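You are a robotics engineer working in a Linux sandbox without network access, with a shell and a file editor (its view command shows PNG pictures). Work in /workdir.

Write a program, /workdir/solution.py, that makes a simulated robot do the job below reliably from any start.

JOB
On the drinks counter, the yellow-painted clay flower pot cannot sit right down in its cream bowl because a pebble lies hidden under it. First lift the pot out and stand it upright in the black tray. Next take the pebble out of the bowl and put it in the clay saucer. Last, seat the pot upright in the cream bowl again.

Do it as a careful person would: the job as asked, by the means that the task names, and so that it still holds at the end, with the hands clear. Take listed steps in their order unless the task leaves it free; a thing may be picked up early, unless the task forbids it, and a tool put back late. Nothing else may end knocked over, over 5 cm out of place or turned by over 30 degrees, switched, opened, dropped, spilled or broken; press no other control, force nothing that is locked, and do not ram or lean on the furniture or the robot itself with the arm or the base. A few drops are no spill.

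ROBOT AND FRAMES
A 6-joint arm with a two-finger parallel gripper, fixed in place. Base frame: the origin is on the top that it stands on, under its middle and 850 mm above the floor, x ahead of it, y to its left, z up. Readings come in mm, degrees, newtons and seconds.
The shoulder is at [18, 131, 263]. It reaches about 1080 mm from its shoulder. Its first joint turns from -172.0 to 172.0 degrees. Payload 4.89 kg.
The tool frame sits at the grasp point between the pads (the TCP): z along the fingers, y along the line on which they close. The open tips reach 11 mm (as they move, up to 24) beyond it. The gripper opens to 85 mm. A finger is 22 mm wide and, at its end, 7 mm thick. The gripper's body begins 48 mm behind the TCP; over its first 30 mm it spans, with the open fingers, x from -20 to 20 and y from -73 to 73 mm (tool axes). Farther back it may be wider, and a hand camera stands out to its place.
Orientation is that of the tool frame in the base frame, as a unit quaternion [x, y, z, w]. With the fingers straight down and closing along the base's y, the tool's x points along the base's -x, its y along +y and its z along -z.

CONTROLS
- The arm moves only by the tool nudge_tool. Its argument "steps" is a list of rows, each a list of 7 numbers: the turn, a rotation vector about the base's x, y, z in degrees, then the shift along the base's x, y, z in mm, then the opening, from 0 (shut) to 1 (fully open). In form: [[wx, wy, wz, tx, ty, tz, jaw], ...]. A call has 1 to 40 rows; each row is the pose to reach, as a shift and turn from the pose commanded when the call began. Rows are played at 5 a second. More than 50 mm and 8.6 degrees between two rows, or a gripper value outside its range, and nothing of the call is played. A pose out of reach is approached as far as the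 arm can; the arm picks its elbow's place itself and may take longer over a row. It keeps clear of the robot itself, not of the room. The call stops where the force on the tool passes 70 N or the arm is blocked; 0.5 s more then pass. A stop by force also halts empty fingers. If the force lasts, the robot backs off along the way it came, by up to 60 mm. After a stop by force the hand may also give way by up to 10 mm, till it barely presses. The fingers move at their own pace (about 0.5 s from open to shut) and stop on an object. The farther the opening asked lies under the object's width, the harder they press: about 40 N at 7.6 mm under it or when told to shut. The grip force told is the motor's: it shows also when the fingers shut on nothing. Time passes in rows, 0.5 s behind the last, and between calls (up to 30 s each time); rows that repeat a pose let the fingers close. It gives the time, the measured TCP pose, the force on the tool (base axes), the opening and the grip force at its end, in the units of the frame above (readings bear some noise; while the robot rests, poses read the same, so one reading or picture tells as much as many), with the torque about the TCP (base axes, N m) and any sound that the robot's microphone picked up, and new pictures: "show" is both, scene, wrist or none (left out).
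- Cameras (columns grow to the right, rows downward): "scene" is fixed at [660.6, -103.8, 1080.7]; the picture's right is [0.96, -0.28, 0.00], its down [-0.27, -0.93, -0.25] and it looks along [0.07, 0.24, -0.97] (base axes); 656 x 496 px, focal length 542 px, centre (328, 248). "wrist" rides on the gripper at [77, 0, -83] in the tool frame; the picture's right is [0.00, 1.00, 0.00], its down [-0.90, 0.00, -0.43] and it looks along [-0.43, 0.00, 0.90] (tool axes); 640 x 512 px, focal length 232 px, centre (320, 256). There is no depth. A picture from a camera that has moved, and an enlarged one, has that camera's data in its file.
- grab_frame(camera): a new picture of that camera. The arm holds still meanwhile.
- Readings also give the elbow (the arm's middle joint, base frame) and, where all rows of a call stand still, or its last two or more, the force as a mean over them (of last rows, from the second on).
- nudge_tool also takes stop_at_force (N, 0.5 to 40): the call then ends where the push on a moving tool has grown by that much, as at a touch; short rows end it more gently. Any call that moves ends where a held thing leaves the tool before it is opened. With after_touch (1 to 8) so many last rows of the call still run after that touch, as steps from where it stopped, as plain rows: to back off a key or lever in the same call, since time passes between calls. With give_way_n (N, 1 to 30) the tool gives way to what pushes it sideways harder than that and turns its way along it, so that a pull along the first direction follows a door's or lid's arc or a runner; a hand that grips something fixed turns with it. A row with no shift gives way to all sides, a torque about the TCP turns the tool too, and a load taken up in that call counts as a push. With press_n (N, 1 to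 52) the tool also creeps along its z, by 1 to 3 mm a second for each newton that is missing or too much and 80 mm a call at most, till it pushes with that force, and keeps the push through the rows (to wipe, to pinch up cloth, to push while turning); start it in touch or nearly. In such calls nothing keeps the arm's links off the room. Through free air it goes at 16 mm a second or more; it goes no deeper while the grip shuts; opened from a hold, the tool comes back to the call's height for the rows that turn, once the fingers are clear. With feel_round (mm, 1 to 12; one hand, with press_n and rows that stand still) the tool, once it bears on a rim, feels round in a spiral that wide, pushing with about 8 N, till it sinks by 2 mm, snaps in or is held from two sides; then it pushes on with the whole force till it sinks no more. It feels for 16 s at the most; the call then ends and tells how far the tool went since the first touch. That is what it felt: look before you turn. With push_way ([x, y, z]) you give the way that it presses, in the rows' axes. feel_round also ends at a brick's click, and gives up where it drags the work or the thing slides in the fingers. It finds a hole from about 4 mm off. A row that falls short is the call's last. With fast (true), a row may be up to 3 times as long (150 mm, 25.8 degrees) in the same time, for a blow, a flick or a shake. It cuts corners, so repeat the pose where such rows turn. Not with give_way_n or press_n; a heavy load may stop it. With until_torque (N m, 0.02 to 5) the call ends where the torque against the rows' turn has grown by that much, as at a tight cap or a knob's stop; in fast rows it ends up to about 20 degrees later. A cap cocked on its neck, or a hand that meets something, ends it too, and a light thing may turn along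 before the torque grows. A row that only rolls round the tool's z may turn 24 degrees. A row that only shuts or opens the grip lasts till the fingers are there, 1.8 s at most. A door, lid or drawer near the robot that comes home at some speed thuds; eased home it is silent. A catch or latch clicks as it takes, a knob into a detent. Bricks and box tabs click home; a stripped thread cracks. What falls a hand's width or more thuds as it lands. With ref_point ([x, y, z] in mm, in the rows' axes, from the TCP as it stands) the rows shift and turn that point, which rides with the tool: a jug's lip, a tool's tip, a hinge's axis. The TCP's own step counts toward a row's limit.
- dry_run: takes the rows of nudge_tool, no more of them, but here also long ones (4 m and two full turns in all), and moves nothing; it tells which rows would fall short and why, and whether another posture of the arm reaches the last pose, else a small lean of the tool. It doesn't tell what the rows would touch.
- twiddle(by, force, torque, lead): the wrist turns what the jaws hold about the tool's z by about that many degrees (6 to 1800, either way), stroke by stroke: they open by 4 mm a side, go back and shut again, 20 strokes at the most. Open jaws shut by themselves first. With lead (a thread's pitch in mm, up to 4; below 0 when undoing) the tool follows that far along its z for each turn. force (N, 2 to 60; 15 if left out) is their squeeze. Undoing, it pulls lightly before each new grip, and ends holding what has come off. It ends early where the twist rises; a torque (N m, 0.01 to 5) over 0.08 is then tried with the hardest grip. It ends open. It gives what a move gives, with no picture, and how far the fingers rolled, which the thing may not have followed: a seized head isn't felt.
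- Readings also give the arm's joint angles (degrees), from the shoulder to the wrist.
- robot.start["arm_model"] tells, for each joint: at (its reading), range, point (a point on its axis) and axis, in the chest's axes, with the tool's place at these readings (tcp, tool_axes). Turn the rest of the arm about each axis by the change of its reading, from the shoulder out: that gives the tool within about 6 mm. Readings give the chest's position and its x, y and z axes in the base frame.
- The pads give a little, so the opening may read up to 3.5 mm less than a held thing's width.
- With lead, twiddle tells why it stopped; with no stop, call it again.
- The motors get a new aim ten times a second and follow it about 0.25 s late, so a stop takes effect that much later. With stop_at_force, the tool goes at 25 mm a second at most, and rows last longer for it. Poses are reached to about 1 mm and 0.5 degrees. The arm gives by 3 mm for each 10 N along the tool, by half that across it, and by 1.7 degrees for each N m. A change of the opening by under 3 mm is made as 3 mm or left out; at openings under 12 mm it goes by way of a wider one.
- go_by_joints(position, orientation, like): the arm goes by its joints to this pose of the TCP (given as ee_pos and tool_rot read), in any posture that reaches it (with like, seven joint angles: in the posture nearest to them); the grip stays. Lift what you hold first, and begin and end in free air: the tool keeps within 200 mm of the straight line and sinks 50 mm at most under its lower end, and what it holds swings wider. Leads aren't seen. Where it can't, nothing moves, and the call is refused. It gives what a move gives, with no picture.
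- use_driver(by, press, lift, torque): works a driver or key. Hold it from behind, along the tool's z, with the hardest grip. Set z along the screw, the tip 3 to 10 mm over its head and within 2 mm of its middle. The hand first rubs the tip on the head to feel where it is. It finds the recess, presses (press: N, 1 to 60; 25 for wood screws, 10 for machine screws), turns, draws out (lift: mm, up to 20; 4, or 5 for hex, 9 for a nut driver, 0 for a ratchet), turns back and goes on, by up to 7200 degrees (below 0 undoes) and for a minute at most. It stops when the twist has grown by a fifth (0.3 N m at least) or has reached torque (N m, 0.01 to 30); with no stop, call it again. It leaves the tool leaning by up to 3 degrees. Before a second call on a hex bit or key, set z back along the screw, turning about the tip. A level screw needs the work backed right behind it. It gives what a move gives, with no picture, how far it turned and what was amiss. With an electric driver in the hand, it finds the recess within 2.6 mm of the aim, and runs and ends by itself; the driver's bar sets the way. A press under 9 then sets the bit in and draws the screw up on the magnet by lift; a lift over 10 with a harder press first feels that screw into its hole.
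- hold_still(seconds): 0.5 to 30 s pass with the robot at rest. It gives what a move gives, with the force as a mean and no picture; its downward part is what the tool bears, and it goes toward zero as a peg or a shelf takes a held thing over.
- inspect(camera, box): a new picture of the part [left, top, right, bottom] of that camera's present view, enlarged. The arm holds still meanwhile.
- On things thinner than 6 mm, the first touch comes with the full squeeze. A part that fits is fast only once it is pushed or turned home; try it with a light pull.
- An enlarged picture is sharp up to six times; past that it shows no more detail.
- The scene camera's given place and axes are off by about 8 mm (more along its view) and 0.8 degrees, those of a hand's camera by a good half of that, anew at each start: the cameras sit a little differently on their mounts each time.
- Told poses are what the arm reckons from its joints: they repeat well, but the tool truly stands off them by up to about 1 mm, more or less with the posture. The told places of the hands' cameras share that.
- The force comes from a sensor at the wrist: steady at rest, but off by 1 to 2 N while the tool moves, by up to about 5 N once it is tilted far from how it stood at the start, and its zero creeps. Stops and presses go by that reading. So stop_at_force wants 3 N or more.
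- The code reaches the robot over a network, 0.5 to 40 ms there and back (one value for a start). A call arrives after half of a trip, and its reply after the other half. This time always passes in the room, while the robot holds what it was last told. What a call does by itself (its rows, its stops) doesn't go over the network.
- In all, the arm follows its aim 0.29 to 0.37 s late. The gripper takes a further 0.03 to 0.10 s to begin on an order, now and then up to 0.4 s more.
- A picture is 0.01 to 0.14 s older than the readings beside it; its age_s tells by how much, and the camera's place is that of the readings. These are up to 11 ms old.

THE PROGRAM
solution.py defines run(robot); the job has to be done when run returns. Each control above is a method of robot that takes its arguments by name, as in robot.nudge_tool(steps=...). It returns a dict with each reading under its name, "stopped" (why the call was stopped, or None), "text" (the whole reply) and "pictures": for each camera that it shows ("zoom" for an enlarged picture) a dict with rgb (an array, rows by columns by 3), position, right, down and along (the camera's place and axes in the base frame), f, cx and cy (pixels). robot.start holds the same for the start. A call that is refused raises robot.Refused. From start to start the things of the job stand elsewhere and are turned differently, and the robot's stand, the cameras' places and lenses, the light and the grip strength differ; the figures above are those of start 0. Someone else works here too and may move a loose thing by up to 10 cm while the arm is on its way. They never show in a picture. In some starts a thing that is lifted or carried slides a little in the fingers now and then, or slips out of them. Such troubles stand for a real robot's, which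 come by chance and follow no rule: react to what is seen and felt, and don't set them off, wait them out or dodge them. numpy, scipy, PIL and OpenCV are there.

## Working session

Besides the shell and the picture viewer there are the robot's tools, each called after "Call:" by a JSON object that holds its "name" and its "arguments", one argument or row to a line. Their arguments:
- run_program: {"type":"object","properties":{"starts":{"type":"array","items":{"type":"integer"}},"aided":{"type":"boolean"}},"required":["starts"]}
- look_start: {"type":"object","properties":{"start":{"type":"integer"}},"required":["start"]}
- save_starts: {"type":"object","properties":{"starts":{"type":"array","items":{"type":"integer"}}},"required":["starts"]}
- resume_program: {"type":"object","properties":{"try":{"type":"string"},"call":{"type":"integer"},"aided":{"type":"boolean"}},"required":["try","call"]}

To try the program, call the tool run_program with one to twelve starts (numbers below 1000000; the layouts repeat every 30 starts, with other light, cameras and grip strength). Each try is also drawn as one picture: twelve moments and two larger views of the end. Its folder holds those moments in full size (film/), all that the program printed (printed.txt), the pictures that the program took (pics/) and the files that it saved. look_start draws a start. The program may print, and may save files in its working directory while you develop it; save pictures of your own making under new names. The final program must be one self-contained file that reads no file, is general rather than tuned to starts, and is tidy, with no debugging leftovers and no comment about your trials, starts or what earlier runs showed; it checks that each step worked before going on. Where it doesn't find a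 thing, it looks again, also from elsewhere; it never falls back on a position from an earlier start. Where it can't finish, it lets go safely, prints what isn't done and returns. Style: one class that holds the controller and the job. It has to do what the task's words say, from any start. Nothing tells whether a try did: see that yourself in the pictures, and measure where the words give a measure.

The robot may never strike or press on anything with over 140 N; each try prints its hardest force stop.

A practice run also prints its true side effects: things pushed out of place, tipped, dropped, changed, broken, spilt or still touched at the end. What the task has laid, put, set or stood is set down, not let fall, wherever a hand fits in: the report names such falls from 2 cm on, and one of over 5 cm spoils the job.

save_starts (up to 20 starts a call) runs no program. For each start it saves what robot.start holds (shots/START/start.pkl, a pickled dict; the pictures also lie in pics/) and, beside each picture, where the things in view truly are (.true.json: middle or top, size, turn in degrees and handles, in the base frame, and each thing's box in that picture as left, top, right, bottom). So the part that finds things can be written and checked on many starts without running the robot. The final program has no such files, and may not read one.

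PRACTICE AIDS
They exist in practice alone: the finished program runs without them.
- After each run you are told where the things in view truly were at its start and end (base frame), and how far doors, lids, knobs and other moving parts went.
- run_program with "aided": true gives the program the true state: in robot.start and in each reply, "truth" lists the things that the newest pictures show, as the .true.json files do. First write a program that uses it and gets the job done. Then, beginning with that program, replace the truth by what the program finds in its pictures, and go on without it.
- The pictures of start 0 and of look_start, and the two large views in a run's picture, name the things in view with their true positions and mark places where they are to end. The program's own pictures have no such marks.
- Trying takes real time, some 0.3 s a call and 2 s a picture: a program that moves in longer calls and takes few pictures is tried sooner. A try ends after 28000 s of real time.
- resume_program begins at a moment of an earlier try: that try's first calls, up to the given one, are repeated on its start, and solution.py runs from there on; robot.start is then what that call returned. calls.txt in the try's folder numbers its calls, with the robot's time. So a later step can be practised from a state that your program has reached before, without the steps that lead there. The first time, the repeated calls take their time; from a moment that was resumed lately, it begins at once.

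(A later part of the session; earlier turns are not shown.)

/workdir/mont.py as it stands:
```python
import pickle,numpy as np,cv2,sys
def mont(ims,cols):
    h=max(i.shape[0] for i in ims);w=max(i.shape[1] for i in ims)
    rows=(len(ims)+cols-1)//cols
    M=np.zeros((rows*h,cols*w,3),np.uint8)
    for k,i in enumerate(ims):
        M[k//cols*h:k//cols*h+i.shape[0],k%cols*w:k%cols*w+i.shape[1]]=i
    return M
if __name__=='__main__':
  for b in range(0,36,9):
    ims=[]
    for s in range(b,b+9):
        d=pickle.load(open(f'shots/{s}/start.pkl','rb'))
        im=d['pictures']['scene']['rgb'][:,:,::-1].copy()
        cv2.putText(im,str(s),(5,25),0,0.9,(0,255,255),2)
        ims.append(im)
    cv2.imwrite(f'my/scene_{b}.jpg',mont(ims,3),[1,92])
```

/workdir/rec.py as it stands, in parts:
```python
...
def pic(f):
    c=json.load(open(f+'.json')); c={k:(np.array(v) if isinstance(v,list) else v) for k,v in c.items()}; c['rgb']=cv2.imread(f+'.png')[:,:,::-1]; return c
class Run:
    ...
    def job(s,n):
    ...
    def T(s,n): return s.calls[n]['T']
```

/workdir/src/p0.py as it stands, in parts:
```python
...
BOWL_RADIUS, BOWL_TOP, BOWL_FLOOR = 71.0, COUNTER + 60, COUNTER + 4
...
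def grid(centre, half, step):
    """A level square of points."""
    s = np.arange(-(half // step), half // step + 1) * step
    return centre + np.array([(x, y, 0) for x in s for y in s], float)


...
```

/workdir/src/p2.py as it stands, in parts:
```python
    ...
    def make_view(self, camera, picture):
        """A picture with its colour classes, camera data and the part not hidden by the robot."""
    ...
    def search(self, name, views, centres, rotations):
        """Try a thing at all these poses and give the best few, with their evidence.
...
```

Call:
{"name": "run_program", "arguments": {
  "starts": [150,151,152,153,154,155,156,157,158,159]
}}

```text
start 150: the program ran to its end; ended at 163 s after 93 calls; force stops 0; side effects: none; picture: runs/029_start150/film.png
truly, at the start (base frame, mm): painted flower pot middle [887.0, 79.0, 107.0], turned -89.0 degrees; soil block tray middle [693.0, 39.0, 43.0], turned 55.0 degrees; painted pebble middle [907.0, 81.0, 46.0], turned -89.0 degrees; large clay saucer middle [1114.0, 81.0, 41.0], turned 10.0 degrees; snack bowl middle [906.0, 80.0, 61.0], turned -90.0 degrees; kettle lid middle [704.0, -211.0, 245.0], turned to -0.0 degrees (shut 0.0, open 82.0); kettle switch middle [652.0, -114.0, 68.0], turned to 0.0 degrees (shut 0.0, open 14.0); kettle middle [676.0, -210.0, 144.0], turned 180.0 degrees
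truly, at the end (base frame, mm): painted flower pot middle [905.0, 79.0, 88.0], turned -95.0 degrees; soil block tray middle [693.0, 39.0, 43.0], turned 55.0 degrees; painted pebble middle [1112.0, 85.0, 48.0], turned -16.0 degrees; large clay saucer middle [1114.0, 81.0, 41.0], turned 10.0 degrees; snack bowl middle [905.0, 80.0, 61.0], turned -90.0 degrees; popcorn maker switch middle [1014.0, -204.0, 163.0], turned to -0.0 degrees (shut 0.0, open 44.0)
truly, parts that move: kettle lid turns from 0 (shut) to 82 (open) degrees: -0 at the start, -0 to -0 on the way, -0 at the end; kettle switch turns from 0 (shut) to 14 (open) degrees: 0 at the start, 0 to 0 on the way, 0 at the end; popcorn maker switch turns from 0 (shut) to 44 (open) degrees: -0 at the start, -0 to -0 on the way, -0 at the end
Done: the pebble lies in the saucer and the pot sits upright in the bowl.

start 151: the program ran to its end; ended at 163 s after 90 calls; force stops 0; side effects: none; picture: runs/029_start151/film.png
truly, at the start (base frame, mm): painted flower pot middle [831.0, 129.0, 107.0], turned -89.0 degrees; soil block tray middle [579.0, 133.0, 43.0], turned -35.0 degrees; large clay saucer middle [1084.0, 121.0, 41.0], turned -88.0 degrees; snack bowl middle [850.0, 130.0, 61.0], turned -90.0 degrees; patio heater dial middle [645.0, -395.0, 425.0], turned to -0.0 degrees (shut 0.0, open 140.0); kettle lid middle [754.0, -161.0, 245.0], turned to -0.0 degrees (shut 0.0, open 82.0); festoon dimmer dial middle [755.0, -395.0, 425.0], turned to -0.0 degrees (shut 0.0, open 140.0); kettle middle [727.0, -160.0, 144.0], turned 180.0 degrees; kettle switch middle [702.0, -64.0, 68.0], turned to 0.0 degrees (shut 0.0, open 14.0); kettle base middle [758.0, -160.0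, 42.0], turned 180.0 degrees
truly, at the end (base frame, mm): painted flower pot middle [849.0, 129.0, 88.0], turned -88.0 degrees; soil block tray middle [579.0, 133.0, 43.0], turned -35.0 degrees; painted pebble middle [1088.0, 122.0, 48.0], turned -5.0 degrees; large clay saucer middle [1084.0, 121.0, 41.0], turned -88.0 degrees; snack bowl middle [850.0, 130.0, 61.0], turned -90.0 degrees; popcorn maker switch middle [1064.0, -154.0, 163.0], turned to -0.0 degrees (shut 0.0, open 44.0); kettle lid middle [754.0, -161.0, 245.0], turned to -0.0 degrees (shut 0.0, open 82.0); spoons drawer middle [1100.0, 86.0, -93.0], slid to 0.0 (shut 0.0, open 330.0)
truly, parts that move: patio heater dial turns from 0 (shut) to 140 (open) degrees: -0 at the start, -0 to -0 on the way, -0 at the end; kettle lid turns from 0 (shut) to 82 (open) degrees: -0 at the start, -0 to -0 on the way, -0 at the end; festoon dimmer dial turns from 0 (shut) to 140 (open) degrees: -0 at the start, -0 to -0 on the way, -0 at the end; kettle switch turns from 0 (shut) to 14 (open) degrees: 0 at the start, 0 to 0 on the way, 0 at the end; popcorn maker switch turns from 0 (shut) to 44 (open) degrees: -0 at the start, -0 to -0 on the way, -0 at the end; spoons drawer slides from 0 (shut) to 330 (open) mm: 0 at the start, 0 to 0 on the way, 0 at the end; drink mats drawer slides from 0 (shut) to 330 (open) mm: 0 at the start, 0 to 0 on the way, 0 at the end
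Done: the pebble lies in the saucer and the pot sits upright in the bowl.

start 152: the program ran to its end; ended at 171 s after 92 calls; force stops 0; side effects: none; picture: runs/029_start152/film.png
truly, at the start (base frame, mm): painted flower pot middle [759.0, -373.0, 107.0], turned -134.0 degrees; soil block tray middle [419.0, -209.0, 43.0], turned 159.0 degrees; large clay saucer middle [916.0, -587.0, 41.0], turned -18.0 degrees; snack bowl middle [774.0, -386.0, 61.0], turned -135.0 degrees; kettle lid middle [491.0, -576.0, 245.0], turned to -0.0 degrees (shut 0.0, open 82.0); kettle switch middle [523.0, -471.0, 68.0], turned to 0.0 degrees (shut 0.0, open 14.0); kettle middle [471.0, -556.0, 144.0], turned 135.0 degrees; kettle base middle [494.0, -578.0, 42.0], turned 135.0 degrees
truly, at the end (base frame, mm): painted flower pot middle [771.0, -385.0, 88.0], turned -134.0 degrees; soil block tray middle [419.0, -209.0, 43.0], turned 159.0 degrees; painted pebble middle [915.0, -589.0, 48.0], turned -66.0 degrees; large clay saucer middle [916.0, -587.0, 41.0], turned -18.0 degrees; snack bowl middle [772.0, -384.0, 61.0], turned -138.0 degrees; popcorn maker switch middle [715.0, -790.0, 163.0], turned to -0.0 degrees (shut 0.0, open 44.0); kettle lid middle [491.0, -576.0, 245.0], turned to -0.0 degrees (shut 0.0, open 82.0); kettle switch middle [523.0, -471.0, 68.0], turned to 0.0 degrees (shut 0.0, open 14.0)
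truly, parts that move: kettle lid turns from 0 (shut) to 82 (open) degrees: -0 at the start, -0 to -0 on the way, -0 at the end; kettle switch turns from 0 (shut) to 14 (open) degrees: 0 at the start, 0 to 0 on the way, 0 at the end; popcorn maker switch turns from 0 (shut) to 44 (open) degrees: -0 at the start, -0 to -0 on the way, -0 at the end; drink mats drawer slides from 0 (shut) to 330 (open) mm: 0 at the start, 0 to 0 on the way, 0 at the end
Done: the pebble lies in the saucer and the pot sits upright in the bowl.

start 153: the program ran to its end; ended at 163 s after 89 calls; force stops 0; side effects: none; picture: runs/029_start153/film.png
truly, at the start (base frame, mm): painted flower pot middle [780.0, 129.0, 107.0], turned -89.0 degrees; soil block tray middle [555.0, 4.0, 43.0], turned 96.0 degrees; large clay saucer middle [1056.0, 211.0, 41.0], turned 81.0 degrees; snack bowl middle [799.0, 130.0, 61.0], turned -90.0 degrees; kettle lid middle [804.0, -161.0, 245.0], turned to -0.0 degrees (shut 0.0, open 82.0); kettle middle [777.0, -160.0, 144.0], turned 180.0 degrees; kettle switch middle [752.0, -64.0, 68.0], turned to 0.0 degrees (shut 0.0, open 14.0); kettle base middle [808.0, -160.0, 42.0], turned 180.0 degrees
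truly, at the end (base frame, mm): painted flower pot middle [800.0, 130.0, 88.0], turned -89.0 degrees; soil block tray middle [555.0, 4.0, 43.0], turned 96.0 degrees; painted pebble middle [1056.0, 210.0, 48.0], turned -12.0 degrees; large clay saucer middle [1056.0, 211.0, 41.0], turned 81.0 degrees; snack bowl middle [799.0, 130.0, 61.0], turned -90.0 degrees; kettle lid middle [804.0, -161.0, 245.0], turned to -0.0 degrees (shut 0.0, open 82.0); popcorn maker switch middle [1114.0, -154.0, 163.0], turned to -0.0 degrees (shut 0.0, open 44.0); kettle switch middle [752.0, -64.0, 68.0], turned to 0.0 degrees (shut 0.0, open 14.0)
truly, parts that move: kettle lid turns from 0 (shut) to 82 (open) degrees: -0 at the start, -0 to -0 on the way, -0 at the end; kettle switch turns from 0 (shut) to 14 (open) degrees: 0 at the start, 0 to 0 on the way, 0 at the end; popcorn maker switch turns from 0 (shut) to 44 (open) degrees: -0 at the start, -0 to -0 on the way, -0 at the end; spoons drawer slides from 0 (shut) to 330 (open) mm: 0 at the start, 0 to 0 on the way, 0 at the end; drink mats drawer slides from 0 (shut) to 330 (open) mm: 0 at the start, 0 to 0 on the way, 0 at the end
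Done: the pebble lies in the saucer and the pot sits upright in the bowl.

start 154: the program ran to its end; ended at 159 s after 91 calls; force stops 0; side effects: none; picture: runs/029_start154/film.png
truly, at the start (base frame, mm): painted flower pot middle [693.0, 79.0, 107.0], turned -89.0 degrees; soil block tray middle [503.0, -157.0, 43.0], turned -41.0 degrees; large clay saucer middle [919.0, 42.0, 41.0], turned -6.0 degrees; snack bowl middle [712.0, 80.0, 61.0], turned -90.0 degrees; kettle lid middle [805.0, -211.0, 245.0], turned to -0.0 degrees (shut 0.0, open 82.0); kettle switch middle [753.0, -113.0, 68.0], turned to 0.0 degrees (shut 0.0, open 14.0); kettle middle [777.0, -210.0, 144.0], turned -180.0 degrees; patio heater dial middle [695.0, -445.0, 425.0], turned to -0.0 degrees (shut 0.0, open 140.0); kettle base middle [808.0, -210.0, 42.0], turned 180.0 degrees; festoon dimmer dial middle [805.0, -445.0, 425.0], turned to -0.0 degrees (shut 0.0, open 140.0)
truly, at the end (base frame, mm): painted flower pot middle [711.0, 81.0, 88.0], turned -95.0 degrees; soil block tray middle [503.0, -157.0, 43.0], turned -41.0 degrees; painted pebble middle [920.0, 43.0, 48.0], turned -76.0 degrees; large clay saucer middle [919.0, 42.0, 41.0], turned -6.0 degrees; snack bowl middle [711.0, 80.0, 61.0], turned -92.0 degrees; kettle lid middle [805.0, -211.0, 245.0], turned to -0.0 degrees (shut 0.0, open 82.0); kettle switch middle [753.0, -113.0, 68.0], turned to 0.0 degrees (shut 0.0, open 14.0); popcorn maker switch middle [1114.0, -204.0, 163.0], turned to -0.0 degrees (shut 0.0, open 44.0); kettle middle [777.0, -210.0, 144.0], turned -180.0 degrees; kettle base middle [808.0, -210.0, 42.0], turned 180.0 degrees
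truly, parts that move: kettle lid turns from 0 (shut) to 82 (open) degrees: -0 at the start, -0 to -0 on the way, -0 at the end; kettle switch turns from 0 (shut) to 14 (open) degrees: 0 at the start, 0 to 0 on the way, 0 at the end; patio heater dial turns from 0 (shut) to 140 (open) degrees: -0 at the start, -0 to -0 on the way, -0 at the end; festoon dimmer dial turns from 0 (shut) to 140 (open) degrees: -0 at the start, -0 to -0 on the way, -0 at the end; drink mats drawer slides from 0 (shut) to 330 (open) mm: 0 at the start, 0 to 0 on the way, 0 at the end; popcorn maker switch turns from 0 (shut) to 44 (open) degrees: -0 at the start, -0 to -0 on the way, -0 at the end; spoons drawer slides from 0 (shut) to 330 (open) mm: 0 at the start, 0 to 0 on the way, 0 at the end
Done: the pebble lies in the saucer and the pot sits upright in the bowl.

start 155: the program ran to its end; ended at 162 s after 89 calls; force stops 0; side effects: none; picture: runs/029_start155/film.png
truly, at the start (base frame, mm): painted flower pot middle [634.0, 129.0, 107.0], turned -89.0 degrees; soil block tray middle [314.0, 122.0, 43.0], turned 70.0 degrees; large clay saucer middle [1015.0, -14.0, 41.0], turned 153.0 degrees; snack bowl middle [653.0, 130.0, 61.0], turned -90.0 degrees
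truly, at the end (base frame, mm): painted flower pot middle [654.0, 130.0, 88.0], turned -94.0 degrees; soil block tray middle [314.0, 122.0, 43.0], turned 70.0 degrees; painted pebble middle [1017.0, -21.0, 48.0], turned -65.0 degrees; large clay saucer middle [1015.0, -14.0, 41.0], turned 153.0 degrees; snack bowl middle [653.0, 130.0, 61.0], turned -90.0 degrees; popcorn maker switch middle [1064.0, -154.0, 163.0], turned to -0.0 degrees (shut 0.0, open 44.0); kettle lid middle [754.0, -161.0, 245.0], turned to -0.0 degrees (shut 0.0, open 82.0); kettle middle [727.0, -160.0, 144.0], turned 180.0 degrees; kettle switch middle [702.0, -64.0, 68.0], turned to 0.0 degrees (shut 0.0, open 14.0); kettle base middle [758.0, -160.0, 42.0], turned 180.0 degrees
truly, parts that move: kettle lid turns from 0 (shut) to 82 (open) degrees: -0 at the start, -0 to -0 on the way, -0 at the end; kettle switch turns from 0 (shut) to 14 (open) degrees: 0 at the start, 0 to 0 on the way, 0 at the end; popcorn maker switch turns from 0 (shut) to 44 (open) degrees: -0 at the start, -0 to -0 on the way, -0 at the end; drink mats drawer slides from 0 (shut) to 330 (open) mm: 0 at the start, 0 to 0 on the way, 0 at the end; spoons drawer slides from 0 (shut) to 330 (open) mm: 0 at the start, 0 to 0 on the way, 0 at the end
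Done: the pebble lies in the saucer and the pot sits upright in the bowl.

start 156: the program ran to its end; ended at 184 s after 106 calls; force stops 0; side effects: none; picture: runs/029_start156/film.png
truly, at the start (base frame, mm): painted flower pot middle [851.0, 49.0, 107.0], turned -89.0 degrees; soil block tray middle [481.0, 1.0, 43.0], turned -94.0 degrees; large clay saucer middle [1064.0, 136.0, 41.0], turned -3.0 degrees; snack bowl middle [870.0, 50.0, 61.0], turned -90.0 degrees
truly, at the end (base frame, mm): painted flower pot middle [869.0, -39.0, 88.0], turned -101.0 degrees; soil block tray middle [481.0, 1.0, 43.0], turned -94.0 degrees; painted pebble middle [1073.0, 133.0, 48.0], turned -33.0 degrees; large clay saucer middle [1064.0, 136.0, 41.0], turned -3.0 degrees; snack bowl middle [870.0, -39.0, 61.0], turned -92.0 degrees; popcorn maker switch middle [1114.0, -204.0, 163.0], turned to -0.0 degrees (shut 0.0, open 44.0); kettle lid middle [805.0, -211.0, 245.0], turned to -0.0 degrees (shut 0.0, open 82.0); kettle switch middle [753.0, -113.0, 68.0], turned to 0.0 degrees (shut 0.0, open 14.0)
truly, parts that move: kettle lid turns from 0 (shut) to 82 (open) degrees: -0 at the start, -0 to -0 on the way, -0 at the end; kettle switch turns from 0 (shut) to 14 (open) degrees: 0 at the start, 0 to 0 on the way, 0 at the end; popcorn maker switch turns from 0 (shut) to 44 (open) degrees: -0 at the start, -0 to -0 on the way, -0 at the end; spoons drawer slides from 0 (shut) to 330 (open) mm: 0 at the start, 0 to 0 on the way, 0 at the end; drink mats drawer slides from 0 (shut) to 330 (open) mm: 0 at the start, 0 to 0 on the way, 0 at the end; festoon dimmer dial turns from 0 (shut) to 140 (open) degrees: -0 at the start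, -0 to -0 on the way, -0 at the end
Setback: the pebble slipped out of the fingers
Done: the pebble lies in the saucer and the pot sits upright in the bowl.

start 157: the program ran to its end; ended at 164 s after 88 calls; force stops 0; side effects: none; picture: runs/029_start157/film.png
truly, at the start (base frame, mm): painted flower pot middle [700.0, 79.0, 107.0], turned -89.0 degrees; soil block tray middle [441.0, -13.0, 43.0], turned -117.0 degrees; large clay saucer middle [1073.0, -28.0, 41.0], turned -76.0 degrees; snack bowl middle [719.0, 80.0, 61.0], turned -90.0 degrees; patio heater dial middle [695.0, -445.0, 425.0], turned to -0.0 degrees (shut 0.0, open 140.0); kettle lid middle [804.0, -211.0, 245.0], turned to -0.0 degrees (shut 0.0, open 82.0); kettle middle [776.0, -210.0, 144.0], turned 180.0 degrees; kettle switch middle [752.0, -114.0, 68.0], turned to 0.0 degrees (shut 0.0, open 14.0); kettle base middle [808.0, -210.0, 42.0], turned 180.0 degrees
truly, at the end (base frame, mm): painted flower pot middle [717.0, 79.0, 88.0], turned -95.0 degrees; soil block tray middle [441.0, -13.0, 43.0], turned -117.0 degrees; painted pebble middle [1077.0, -31.0, 48.0], turned -43.0 degrees; large clay saucer middle [1073.0, -28.0, 41.0], turned -76.0 degrees; snack bowl middle [718.0, 79.0, 61.0], turned -92.0 degrees; popcorn maker switch middle [1114.0, -204.0, 163.0], turned to -0.0 degrees (shut 0.0, open 44.0); kettle lid middle [804.0, -211.0, 245.0], turned to -0.0 degrees (shut 0.0, open 82.0); kettle middle [776.0, -210.0, 144.0], turned 180.0 degrees; kettle switch middle [752.0, -114.0, 68.0], turned to 0.0 degrees (shut 0.0, open 14.0); kettle base middle [808.0, -210.0, 42.0], turned 180.0 degrees
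truly, parts that move: patio heater dial turns from 0 (shut) to 140 (open) degrees: -0 at the start, -0 to -0 on the way, -0 at the end; kettle lid turns from 0 (shut) to 82 (open) degrees: -0 at the start, -0 to -0 on the way, -0 at the end; kettle switch turns from 0 (shut) to 14 (open) degrees: 0 at the start, 0 to 0 on the way, 0 at the end; drink mats drawer slides from 0 (shut) to 330 (open) mm: 0 at the start, 0 to 0 on the way, 0 at the end; popcorn maker switch turns from 0 (shut) to 44 (open) degrees: -0 at the start, -0 to -0 on the way, -0 at the end; spoons drawer slides from 0 (shut) to 330 (open) mm: 0 at the start, 0 to 0 on the way, 0 at the end
Done: the pebble lies in the saucer and the pot sits upright in the bowl.

start 158: the program ran to its end; ended at 243 s after 133 calls; force stops 0; side effects: bench pebble tipped; picture: runs/029_start158/film.png
truly, at the start (base frame, mm): painted flower pot middle [668.0, 79.0, 107.0], turned -89.0 degrees; soil block tray middle [346.0, 54.0, 43.0], turned 51.0 degrees; large clay saucer middle [1065.0, 50.0, 41.0], turned 11.0 degrees; snack bowl middle [687.0, 80.0, 61.0], turned -90.0 degrees
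truly, at the end (base frame, mm): painted flower pot middle [683.0, 80.0, 88.0], turned -104.0 degrees; soil block tray middle [346.0, 54.0, 43.0], turned 51.0 degrees; painted pebble middle [1063.0, 47.0, 47.0], turned -35.0 degrees; large clay saucer middle [1065.0, 50.0, 41.0], turned 11.0 degrees; snack bowl middle [684.0, 80.0, 61.0], turned -91.0 degrees; popcorn maker switch middle [1114.0, -204.0, 163.0], turned to -0.0 degrees (shut 0.0, open 44.0); kettle lid middle [804.0, -211.0, 245.0], turned to -0.0 degrees (shut 0.0, open 82.0); kettle switch middle [752.0, -114.0, 68.0], turned to 0.0 degrees (shut 0.0, open 14.0); kettle middle [776.0, -210.0, 144.0], turned 180.0 degrees; kettle base middle [808.0, -210.0, 42.0], turned 180.0 degrees; spoons drawer middle [1150.0, 36.0, -93.0], slid to 0.0 (shut 0.0, open 330.0)
truly, parts that move: kettle lid turns from 0 (shut) to 82 (open) degrees: -0 at the start, -0 to -0 on the way, -0 at the end; kettle switch turns from 0 (shut) to 14 (open) degrees: 0 at the start, 0 to 0 on the way, 0 at the end; drink mats drawer slides from 0 (shut) to 330 (open) mm: 0 at the start, 0 to 0 on the way, 0 at the end; popcorn maker switch turns from 0 (shut) to 44 (open) degrees: -0 at the start, -0 to -0 on the way, -0 at the end; spoons drawer slides from 0 (shut) to 330 (open) mm: 0 at the start, 0 to 0 on the way, 0 at the end
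Setback: the pebble slipped out of the fingers
Setback: the fingers did not take the pebble squarely
Setback: the pebble slipped out of the fingers
Done: the pebble lies in the saucer and the pot sits upright in the bowl.

start 159: the program ran to its end; ended at 164 s after 92 calls; force stops 0; side effects: none; picture: runs/029_start159/film.png
truly, at the start (base frame, mm): painted flower pot middle [851.0, 95.0, 107.0], turned -89.0 degrees; soil block tray middle [507.0, 156.0, 43.0], turned -166.0 degrees; large clay saucer middle [1051.0, 48.0, 41.0], turned -99.0 degrees; snack bowl middle [870.0, 96.0, 61.0], turned -90.0 degrees; kettle lid middle [805.0, -161.0, 245.0], turned to -0.0 degrees (shut 0.0, open 82.0); kettle middle [777.0, -160.0, 144.0], turned -180.0 degrees; kettle switch middle [753.0, -63.0, 68.0], turned to 0.0 degrees (shut 0.0, open 14.0); patio heater dial middle [695.0, -395.0, 425.0], turned to -0.0 degrees (shut 0.0, open 140.0); kettle base middle [808.0, -160.0, 42.0], turned 180.0 degrees; festoon dimmer dial middle [805.0, -395.0, 425.0], turned to -0.0 degrees (shut 0.0, open 140.0)
truly, at the end (base frame, mm): painted flower pot middle [868.0, 96.0, 88.0], turned -92.0 degrees; soil block tray middle [507.0, 156.0, 43.0], turned -166.0 degrees; painted pebble middle [1048.0, 42.0, 48.0], turned -45.0 degrees; large clay saucer middle [1051.0, 48.0, 41.0], turned -99.0 degrees; snack bowl middle [868.0, 96.0, 61.0], turned -91.0 degrees; popcorn maker switch middle [1114.0, -154.0, 163.0], turned to -0.0 degrees (shut 0.0, open 44.0); kettle lid middle [805.0, -161.0, 245.0], turned to -0.0 degrees (shut 0.0, open 82.0); kettle switch middle [753.0, -63.0, 68.0], turned to 0.0 degrees (shut 0.0, open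 14.0); kettle middle [777.0, -160.0, 144.0], turned -180.0 degrees; kettle base middle [808.0, -160.0, 42.0], turned 180.0 degrees; spoons drawer middle [1150.0, 86.0, -93.0], slid to 0.0 (shut 0.0, open 330.0)
truly, parts that move: kettle lid turns from 0 (shut) to 82 (open) degrees: -0 at the start, -0 to -0 on the way, -0 at the end; kettle switch turns from 0 (shut) to 14 (open) degrees: 0 at the start, 0 to 0 on the way, 0 at the end; patio heater dial turns from 0 (shut) to 140 (open) degrees: -0 at the start, -0 to -0 on the way, -0 at the end; festoon dimmer dial turns from 0 (shut) to 140 (open) degrees: -0 at the start, -0 to -0 on the way, -0 at the end; popcorn maker switch turns from 0 (shut) to 44 (open) degrees: -0 at the start, -0 to -0 on the way, -0 at the end; spoons drawer slides from 0 (shut) to 330 (open) mm: 0 at the start, 0 to 0 on the way, 0 at the end; drink mats drawer slides from 0 (shut) to 330 (open) mm: 0 at the start, 0 to 0 on the way, 0 at the end
Done: the pebble lies in the saucer and the pot sits upright in the bowl.
```

```bash
cd /workdir; python3 - <<'E'
import glob,json,cv2,numpy as np
for run,lo,hi,out in(('029_start156',0,200,'s156'),('029_start158',44,135,'s158')):
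    fs=[f for f in sorted(glob.glob(f'runs/{run}/pics/*_wrist.png')) if lo<=int(f[-13:-10])<=hi]
    if out=='s156': fs=fs[8:20]
    fs=fs[:15]
    ims=[]
    for f in fs:
        im=cv2.imread(f); j=json.load(open(f[:-4]+'.json')); print(f[-13:-10],j.get('position'),end='; ')
        im=cv2.resize(im[60:400,110:530],(315,255)); cv2.putText(im,f[-13:-10],(5,25),0,0.7,(0,255,255),2); ims.append(im)
    print()
    k=4 if out=='s156' else 5
    while len(ims)%k: ims.append(0*ims[0])
    cv2.imwrite(f'my/{out}.png',np.vstack([np.hstack(ims[i:i+k]) for i in range(0,len(ims),k)]))
E
```

```text
024 [708.7, 115.4, 229.5]; 029 [724.2, 107.4, 208.7]; 033 [396.3, 56.9, 291.8]; 036 [399.8, 57.1, 228.9]; 044 [447.0, 61.3, 350.6]; 047 [377.8, 3.5, 340.5]; 050 [871.2, 24.8, 287.1]; 053 [873.3, -7.6, 226.1]; 056 [868.9, -20.3, 211.9]; 067 [870.0, 23.5, 304.1]; 070 [878.1, 5.3, 232.7]; 073 [901.4, -34.7, 212.0]; 
044 [299.4, 104.8, 349.5]; 047 [242.8, 36.2, 342.2]; 050 [687.0, 54.0, 286.7]; 053 [689.7, 23.0, 227.2]; 056 [681.5, 10.8, 212.9]; 070 [840.7, 40.2, 315.5]; 073 [833.2, -0.7, 233.4]; 076 [883.2, -10.2, 208.9]; 088 [833.0, -1.9, 232.7]; 090 [787.2, -76.2, 233.3]; 094 [726.2, -9.5, 201.2]; 106 [790.3, -80.3, 301.2]; 108 [874.6, -67.9, 233.0]; 111 [883.2, -57.6, 221.0]; 120 [1086.9, 37.2, 201.6]; 
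```

View /workdir/my/s158.png

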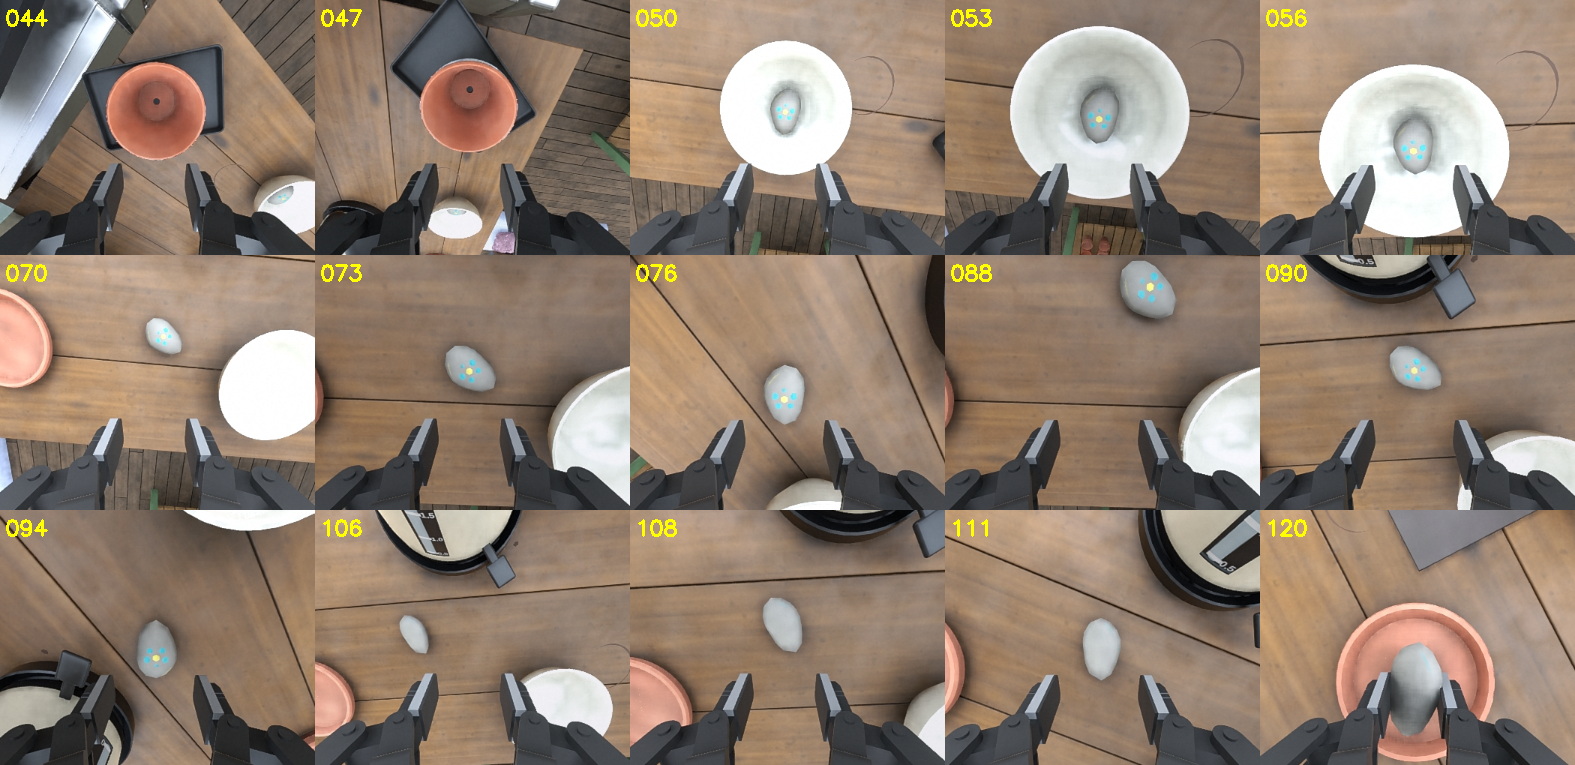

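View /workdir/runs/029_start156/film.png

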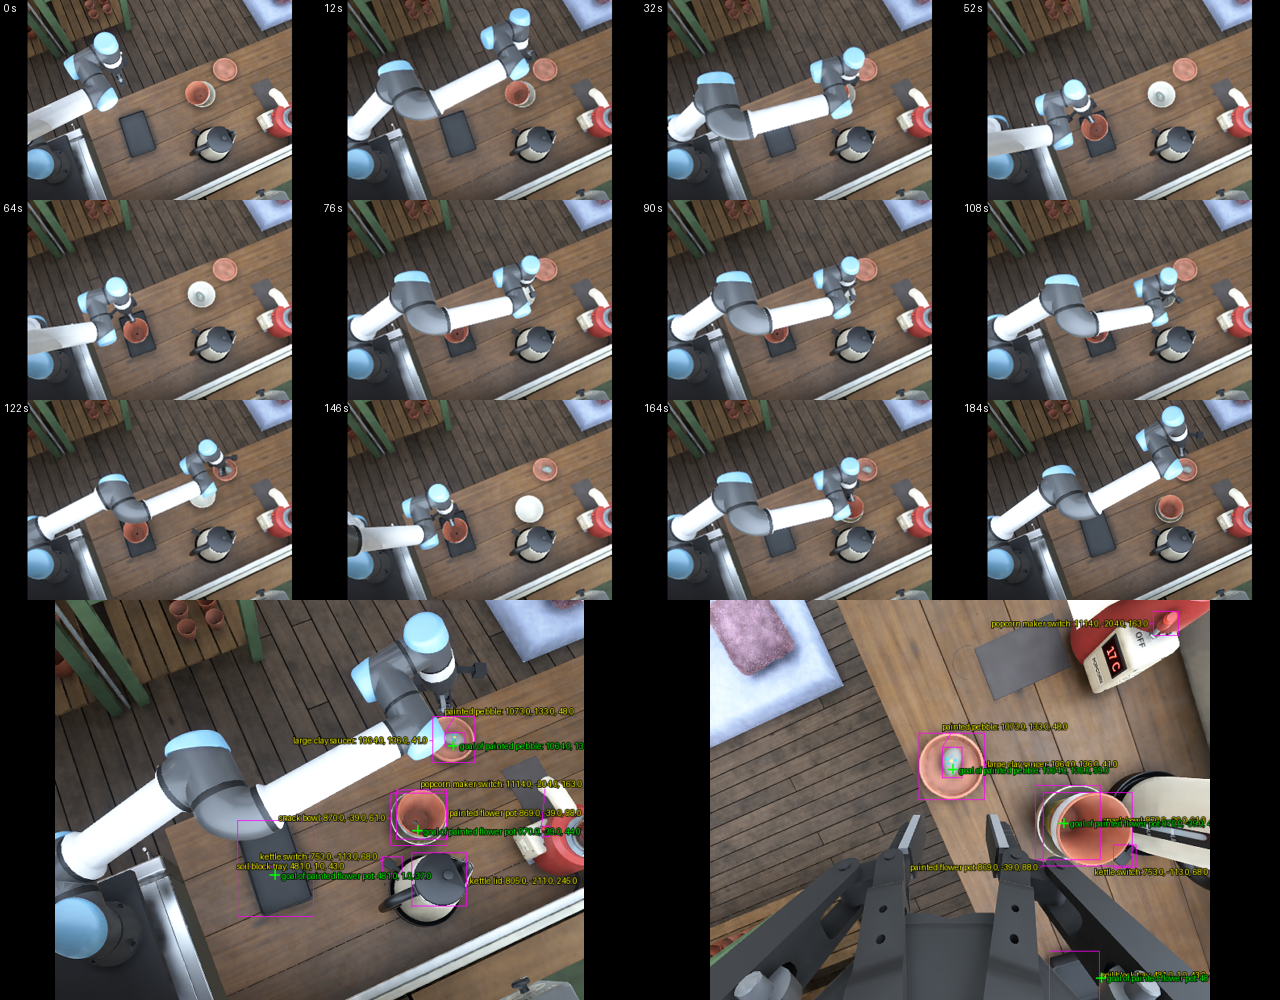

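```bash
cd /workdir && python3 - <<'E'
import glob,json,cv2,numpy as np
fs=[f for f in sorted(glob.glob('runs/029_start156/pics/*_wrist.png')) if 53<=int(f[-13:-10])<=100][:8]
ims=[]
for f in fs:
    im=cv2.imread(f); j=json.load(open(f[:-4]+'.json')); print(f[-13:-10],j.get('position'),j.get('along'))
    im=cv2.resize(im,(400,320)); cv2.putText(im,f[-13:-10],(5,25),0,0.7,(0,255,255),2); ims.append(im)
while len(ims)%4: ims.append(0*ims[0])
cv2.imwrite('my/s156.png',np.vstack([np.hstack(ims[i:i+4]) for i in range(0,len(ims),4)]))
E
sed -n 41,72p runs/029_start156/calls.txt | tr '\n' ';'
```

```text
053 [873.3, -7.6, 226.1] [-0.0262, 0.4284, -0.9033]
056 [868.9, -20.3, 211.9] [0.0025, 0.3537, -0.9354]
067 [870.0, 23.5, 304.1] [-0.0118, 0.2642, -0.9644]
070 [878.1, 5.3, 232.7] [-0.0096, 0.2666, -0.9638]
073 [901.4, -34.7, 212.0] [-0.119, 0.3253, -0.9381]
084 [1083.4, 128.2, 212.0] [0.0628, -0.0202, -0.9978]
092 [1055.7, 139.1, 242.5] [-0.0865, 0.0401, -0.9955]
096 [446.5, 60.9, 349.1] [0.2234, -0.373, -0.9006]
41 76.3 s nudge_tool;42 76.3 s grab_frame;43 78.3 s nudge_tool;44 79.2 s nudge_tool;45 79.2 s grab_frame;46 80.4 s nudge_tool;47 83.0 s nudge_tool;48 85.6 s nudge_tool;49 87.2 s nudge_tool;50 89.5 s nudge_tool;51 91.1 s nudge_tool;52 93.3 s nudge_tool;53 94.4 s nudge_tool;54 94.5 s grab_frame;55 95.8 s nudge_tool;56 95.8 s grab_frame;57 97.8 s nudge_tool;58 99.7 s nudge_tool;59 99.7 s grab_frame;60 101.0 s nudge_tool;61 103.6 s nudge_tool;62 106.2 s nudge_tool;63 108.0 s nudge_tool;64 110.4 s nudge_tool;65 111.6 s nudge_tool;66 114.8 s nudge_tool;67 114.8 s grab_frame;68 115.8 s nudge_tool;69 117.5 s nudge_tool;70 120.7 s nudge_tool;71 122.3 s nudge_tool;72 124.5 s nudge_tool;
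```

View /workdir/my/s156.png

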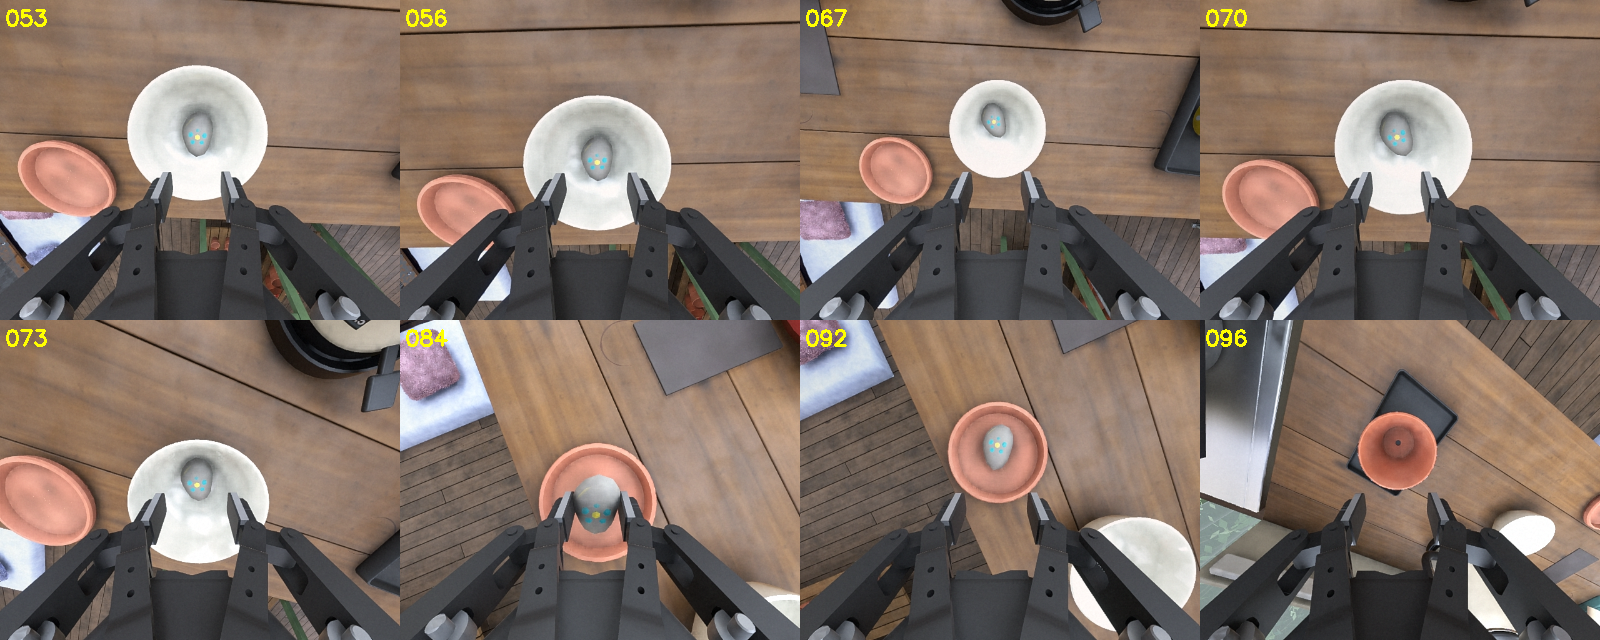

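```bash
cd /workdir && cat > t30.py <<'E'
from rec import *
R=Run('027_start140')
n=[k for k,c in R.calls.items() if c['name']=='grab_frame' and c['holding']=='pot'][3]
J=R.job(n); p0=pic(R.calls[n]['file']); A0=np.array([p0['right'],p0['down'],p0['along']]).T
camR=J.pose[1].T@A0; camP=(p0['position']-J.pose[0])@J.pose[1]; J.camera_errors=dict(wrist=np.zeros(6),scene=np.zeros(6)); J.holding=None
for f in sorted(glob.glob('runs/029_start156/pics/*_wrist.png')):
    k=int(f[-13:-10])
    if not 70<=k<=125: continue
    p=pic(f[:-4]); A=np.array([p['right'],p['down'],p['along']]).T
    Rm=Rotation.from_matrix(A@camR.T).as_matrix(); J.pose=(p['position']-Rm@camP,Rm); J.gap=55
    v=J.make_view('wrist',p)
    r=J.search('bowl',[v],grid(np.array([870,10,BOWL_TOP]),120,4),[np.eye(3)])
    print(k,'hand',J.pose[0],'bowl',[(round(e,2),q[0][:2]) for e,q in r[:1]])
E
python3 t30.py
```

```text
70 hand [876.1  65.1 145.5] bowl [(0.82, array([874.,  34.]))]
73 hand [878.3  28.  130.1] bowl [(0.75, array([878.,  42.]))]
84 hand [1058.   139.2  110. ] bowl [(0.12, array([942., 102.]))]
92 hand [1015.4  156.1  146.3] bowl [(0.41, array([890.,  46.]))]
96 hand [484.5  -3.1 274. ] bowl [(0.51, array([854., -22.]))]
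99 hand [461.   10.5 277.8] bowl [(0.61, array([854., -30.]))]
102 hand [477.1  67.1 177.6] bowl [(0.12, array([786.,  54.]))]
107 hand [475.2  59.9 154.8] bowl [(0.1, array([750.,  42.]))]
111 hand [867.2 102.3 215.6] bowl []
113 hand [867.7  16.6 218.2] bowl []
116 hand [868.4  17.  151.5] bowl [(0.12, array([990., 122.]))]
123 hand [873.8 -42.2 274.2] bowl []
```

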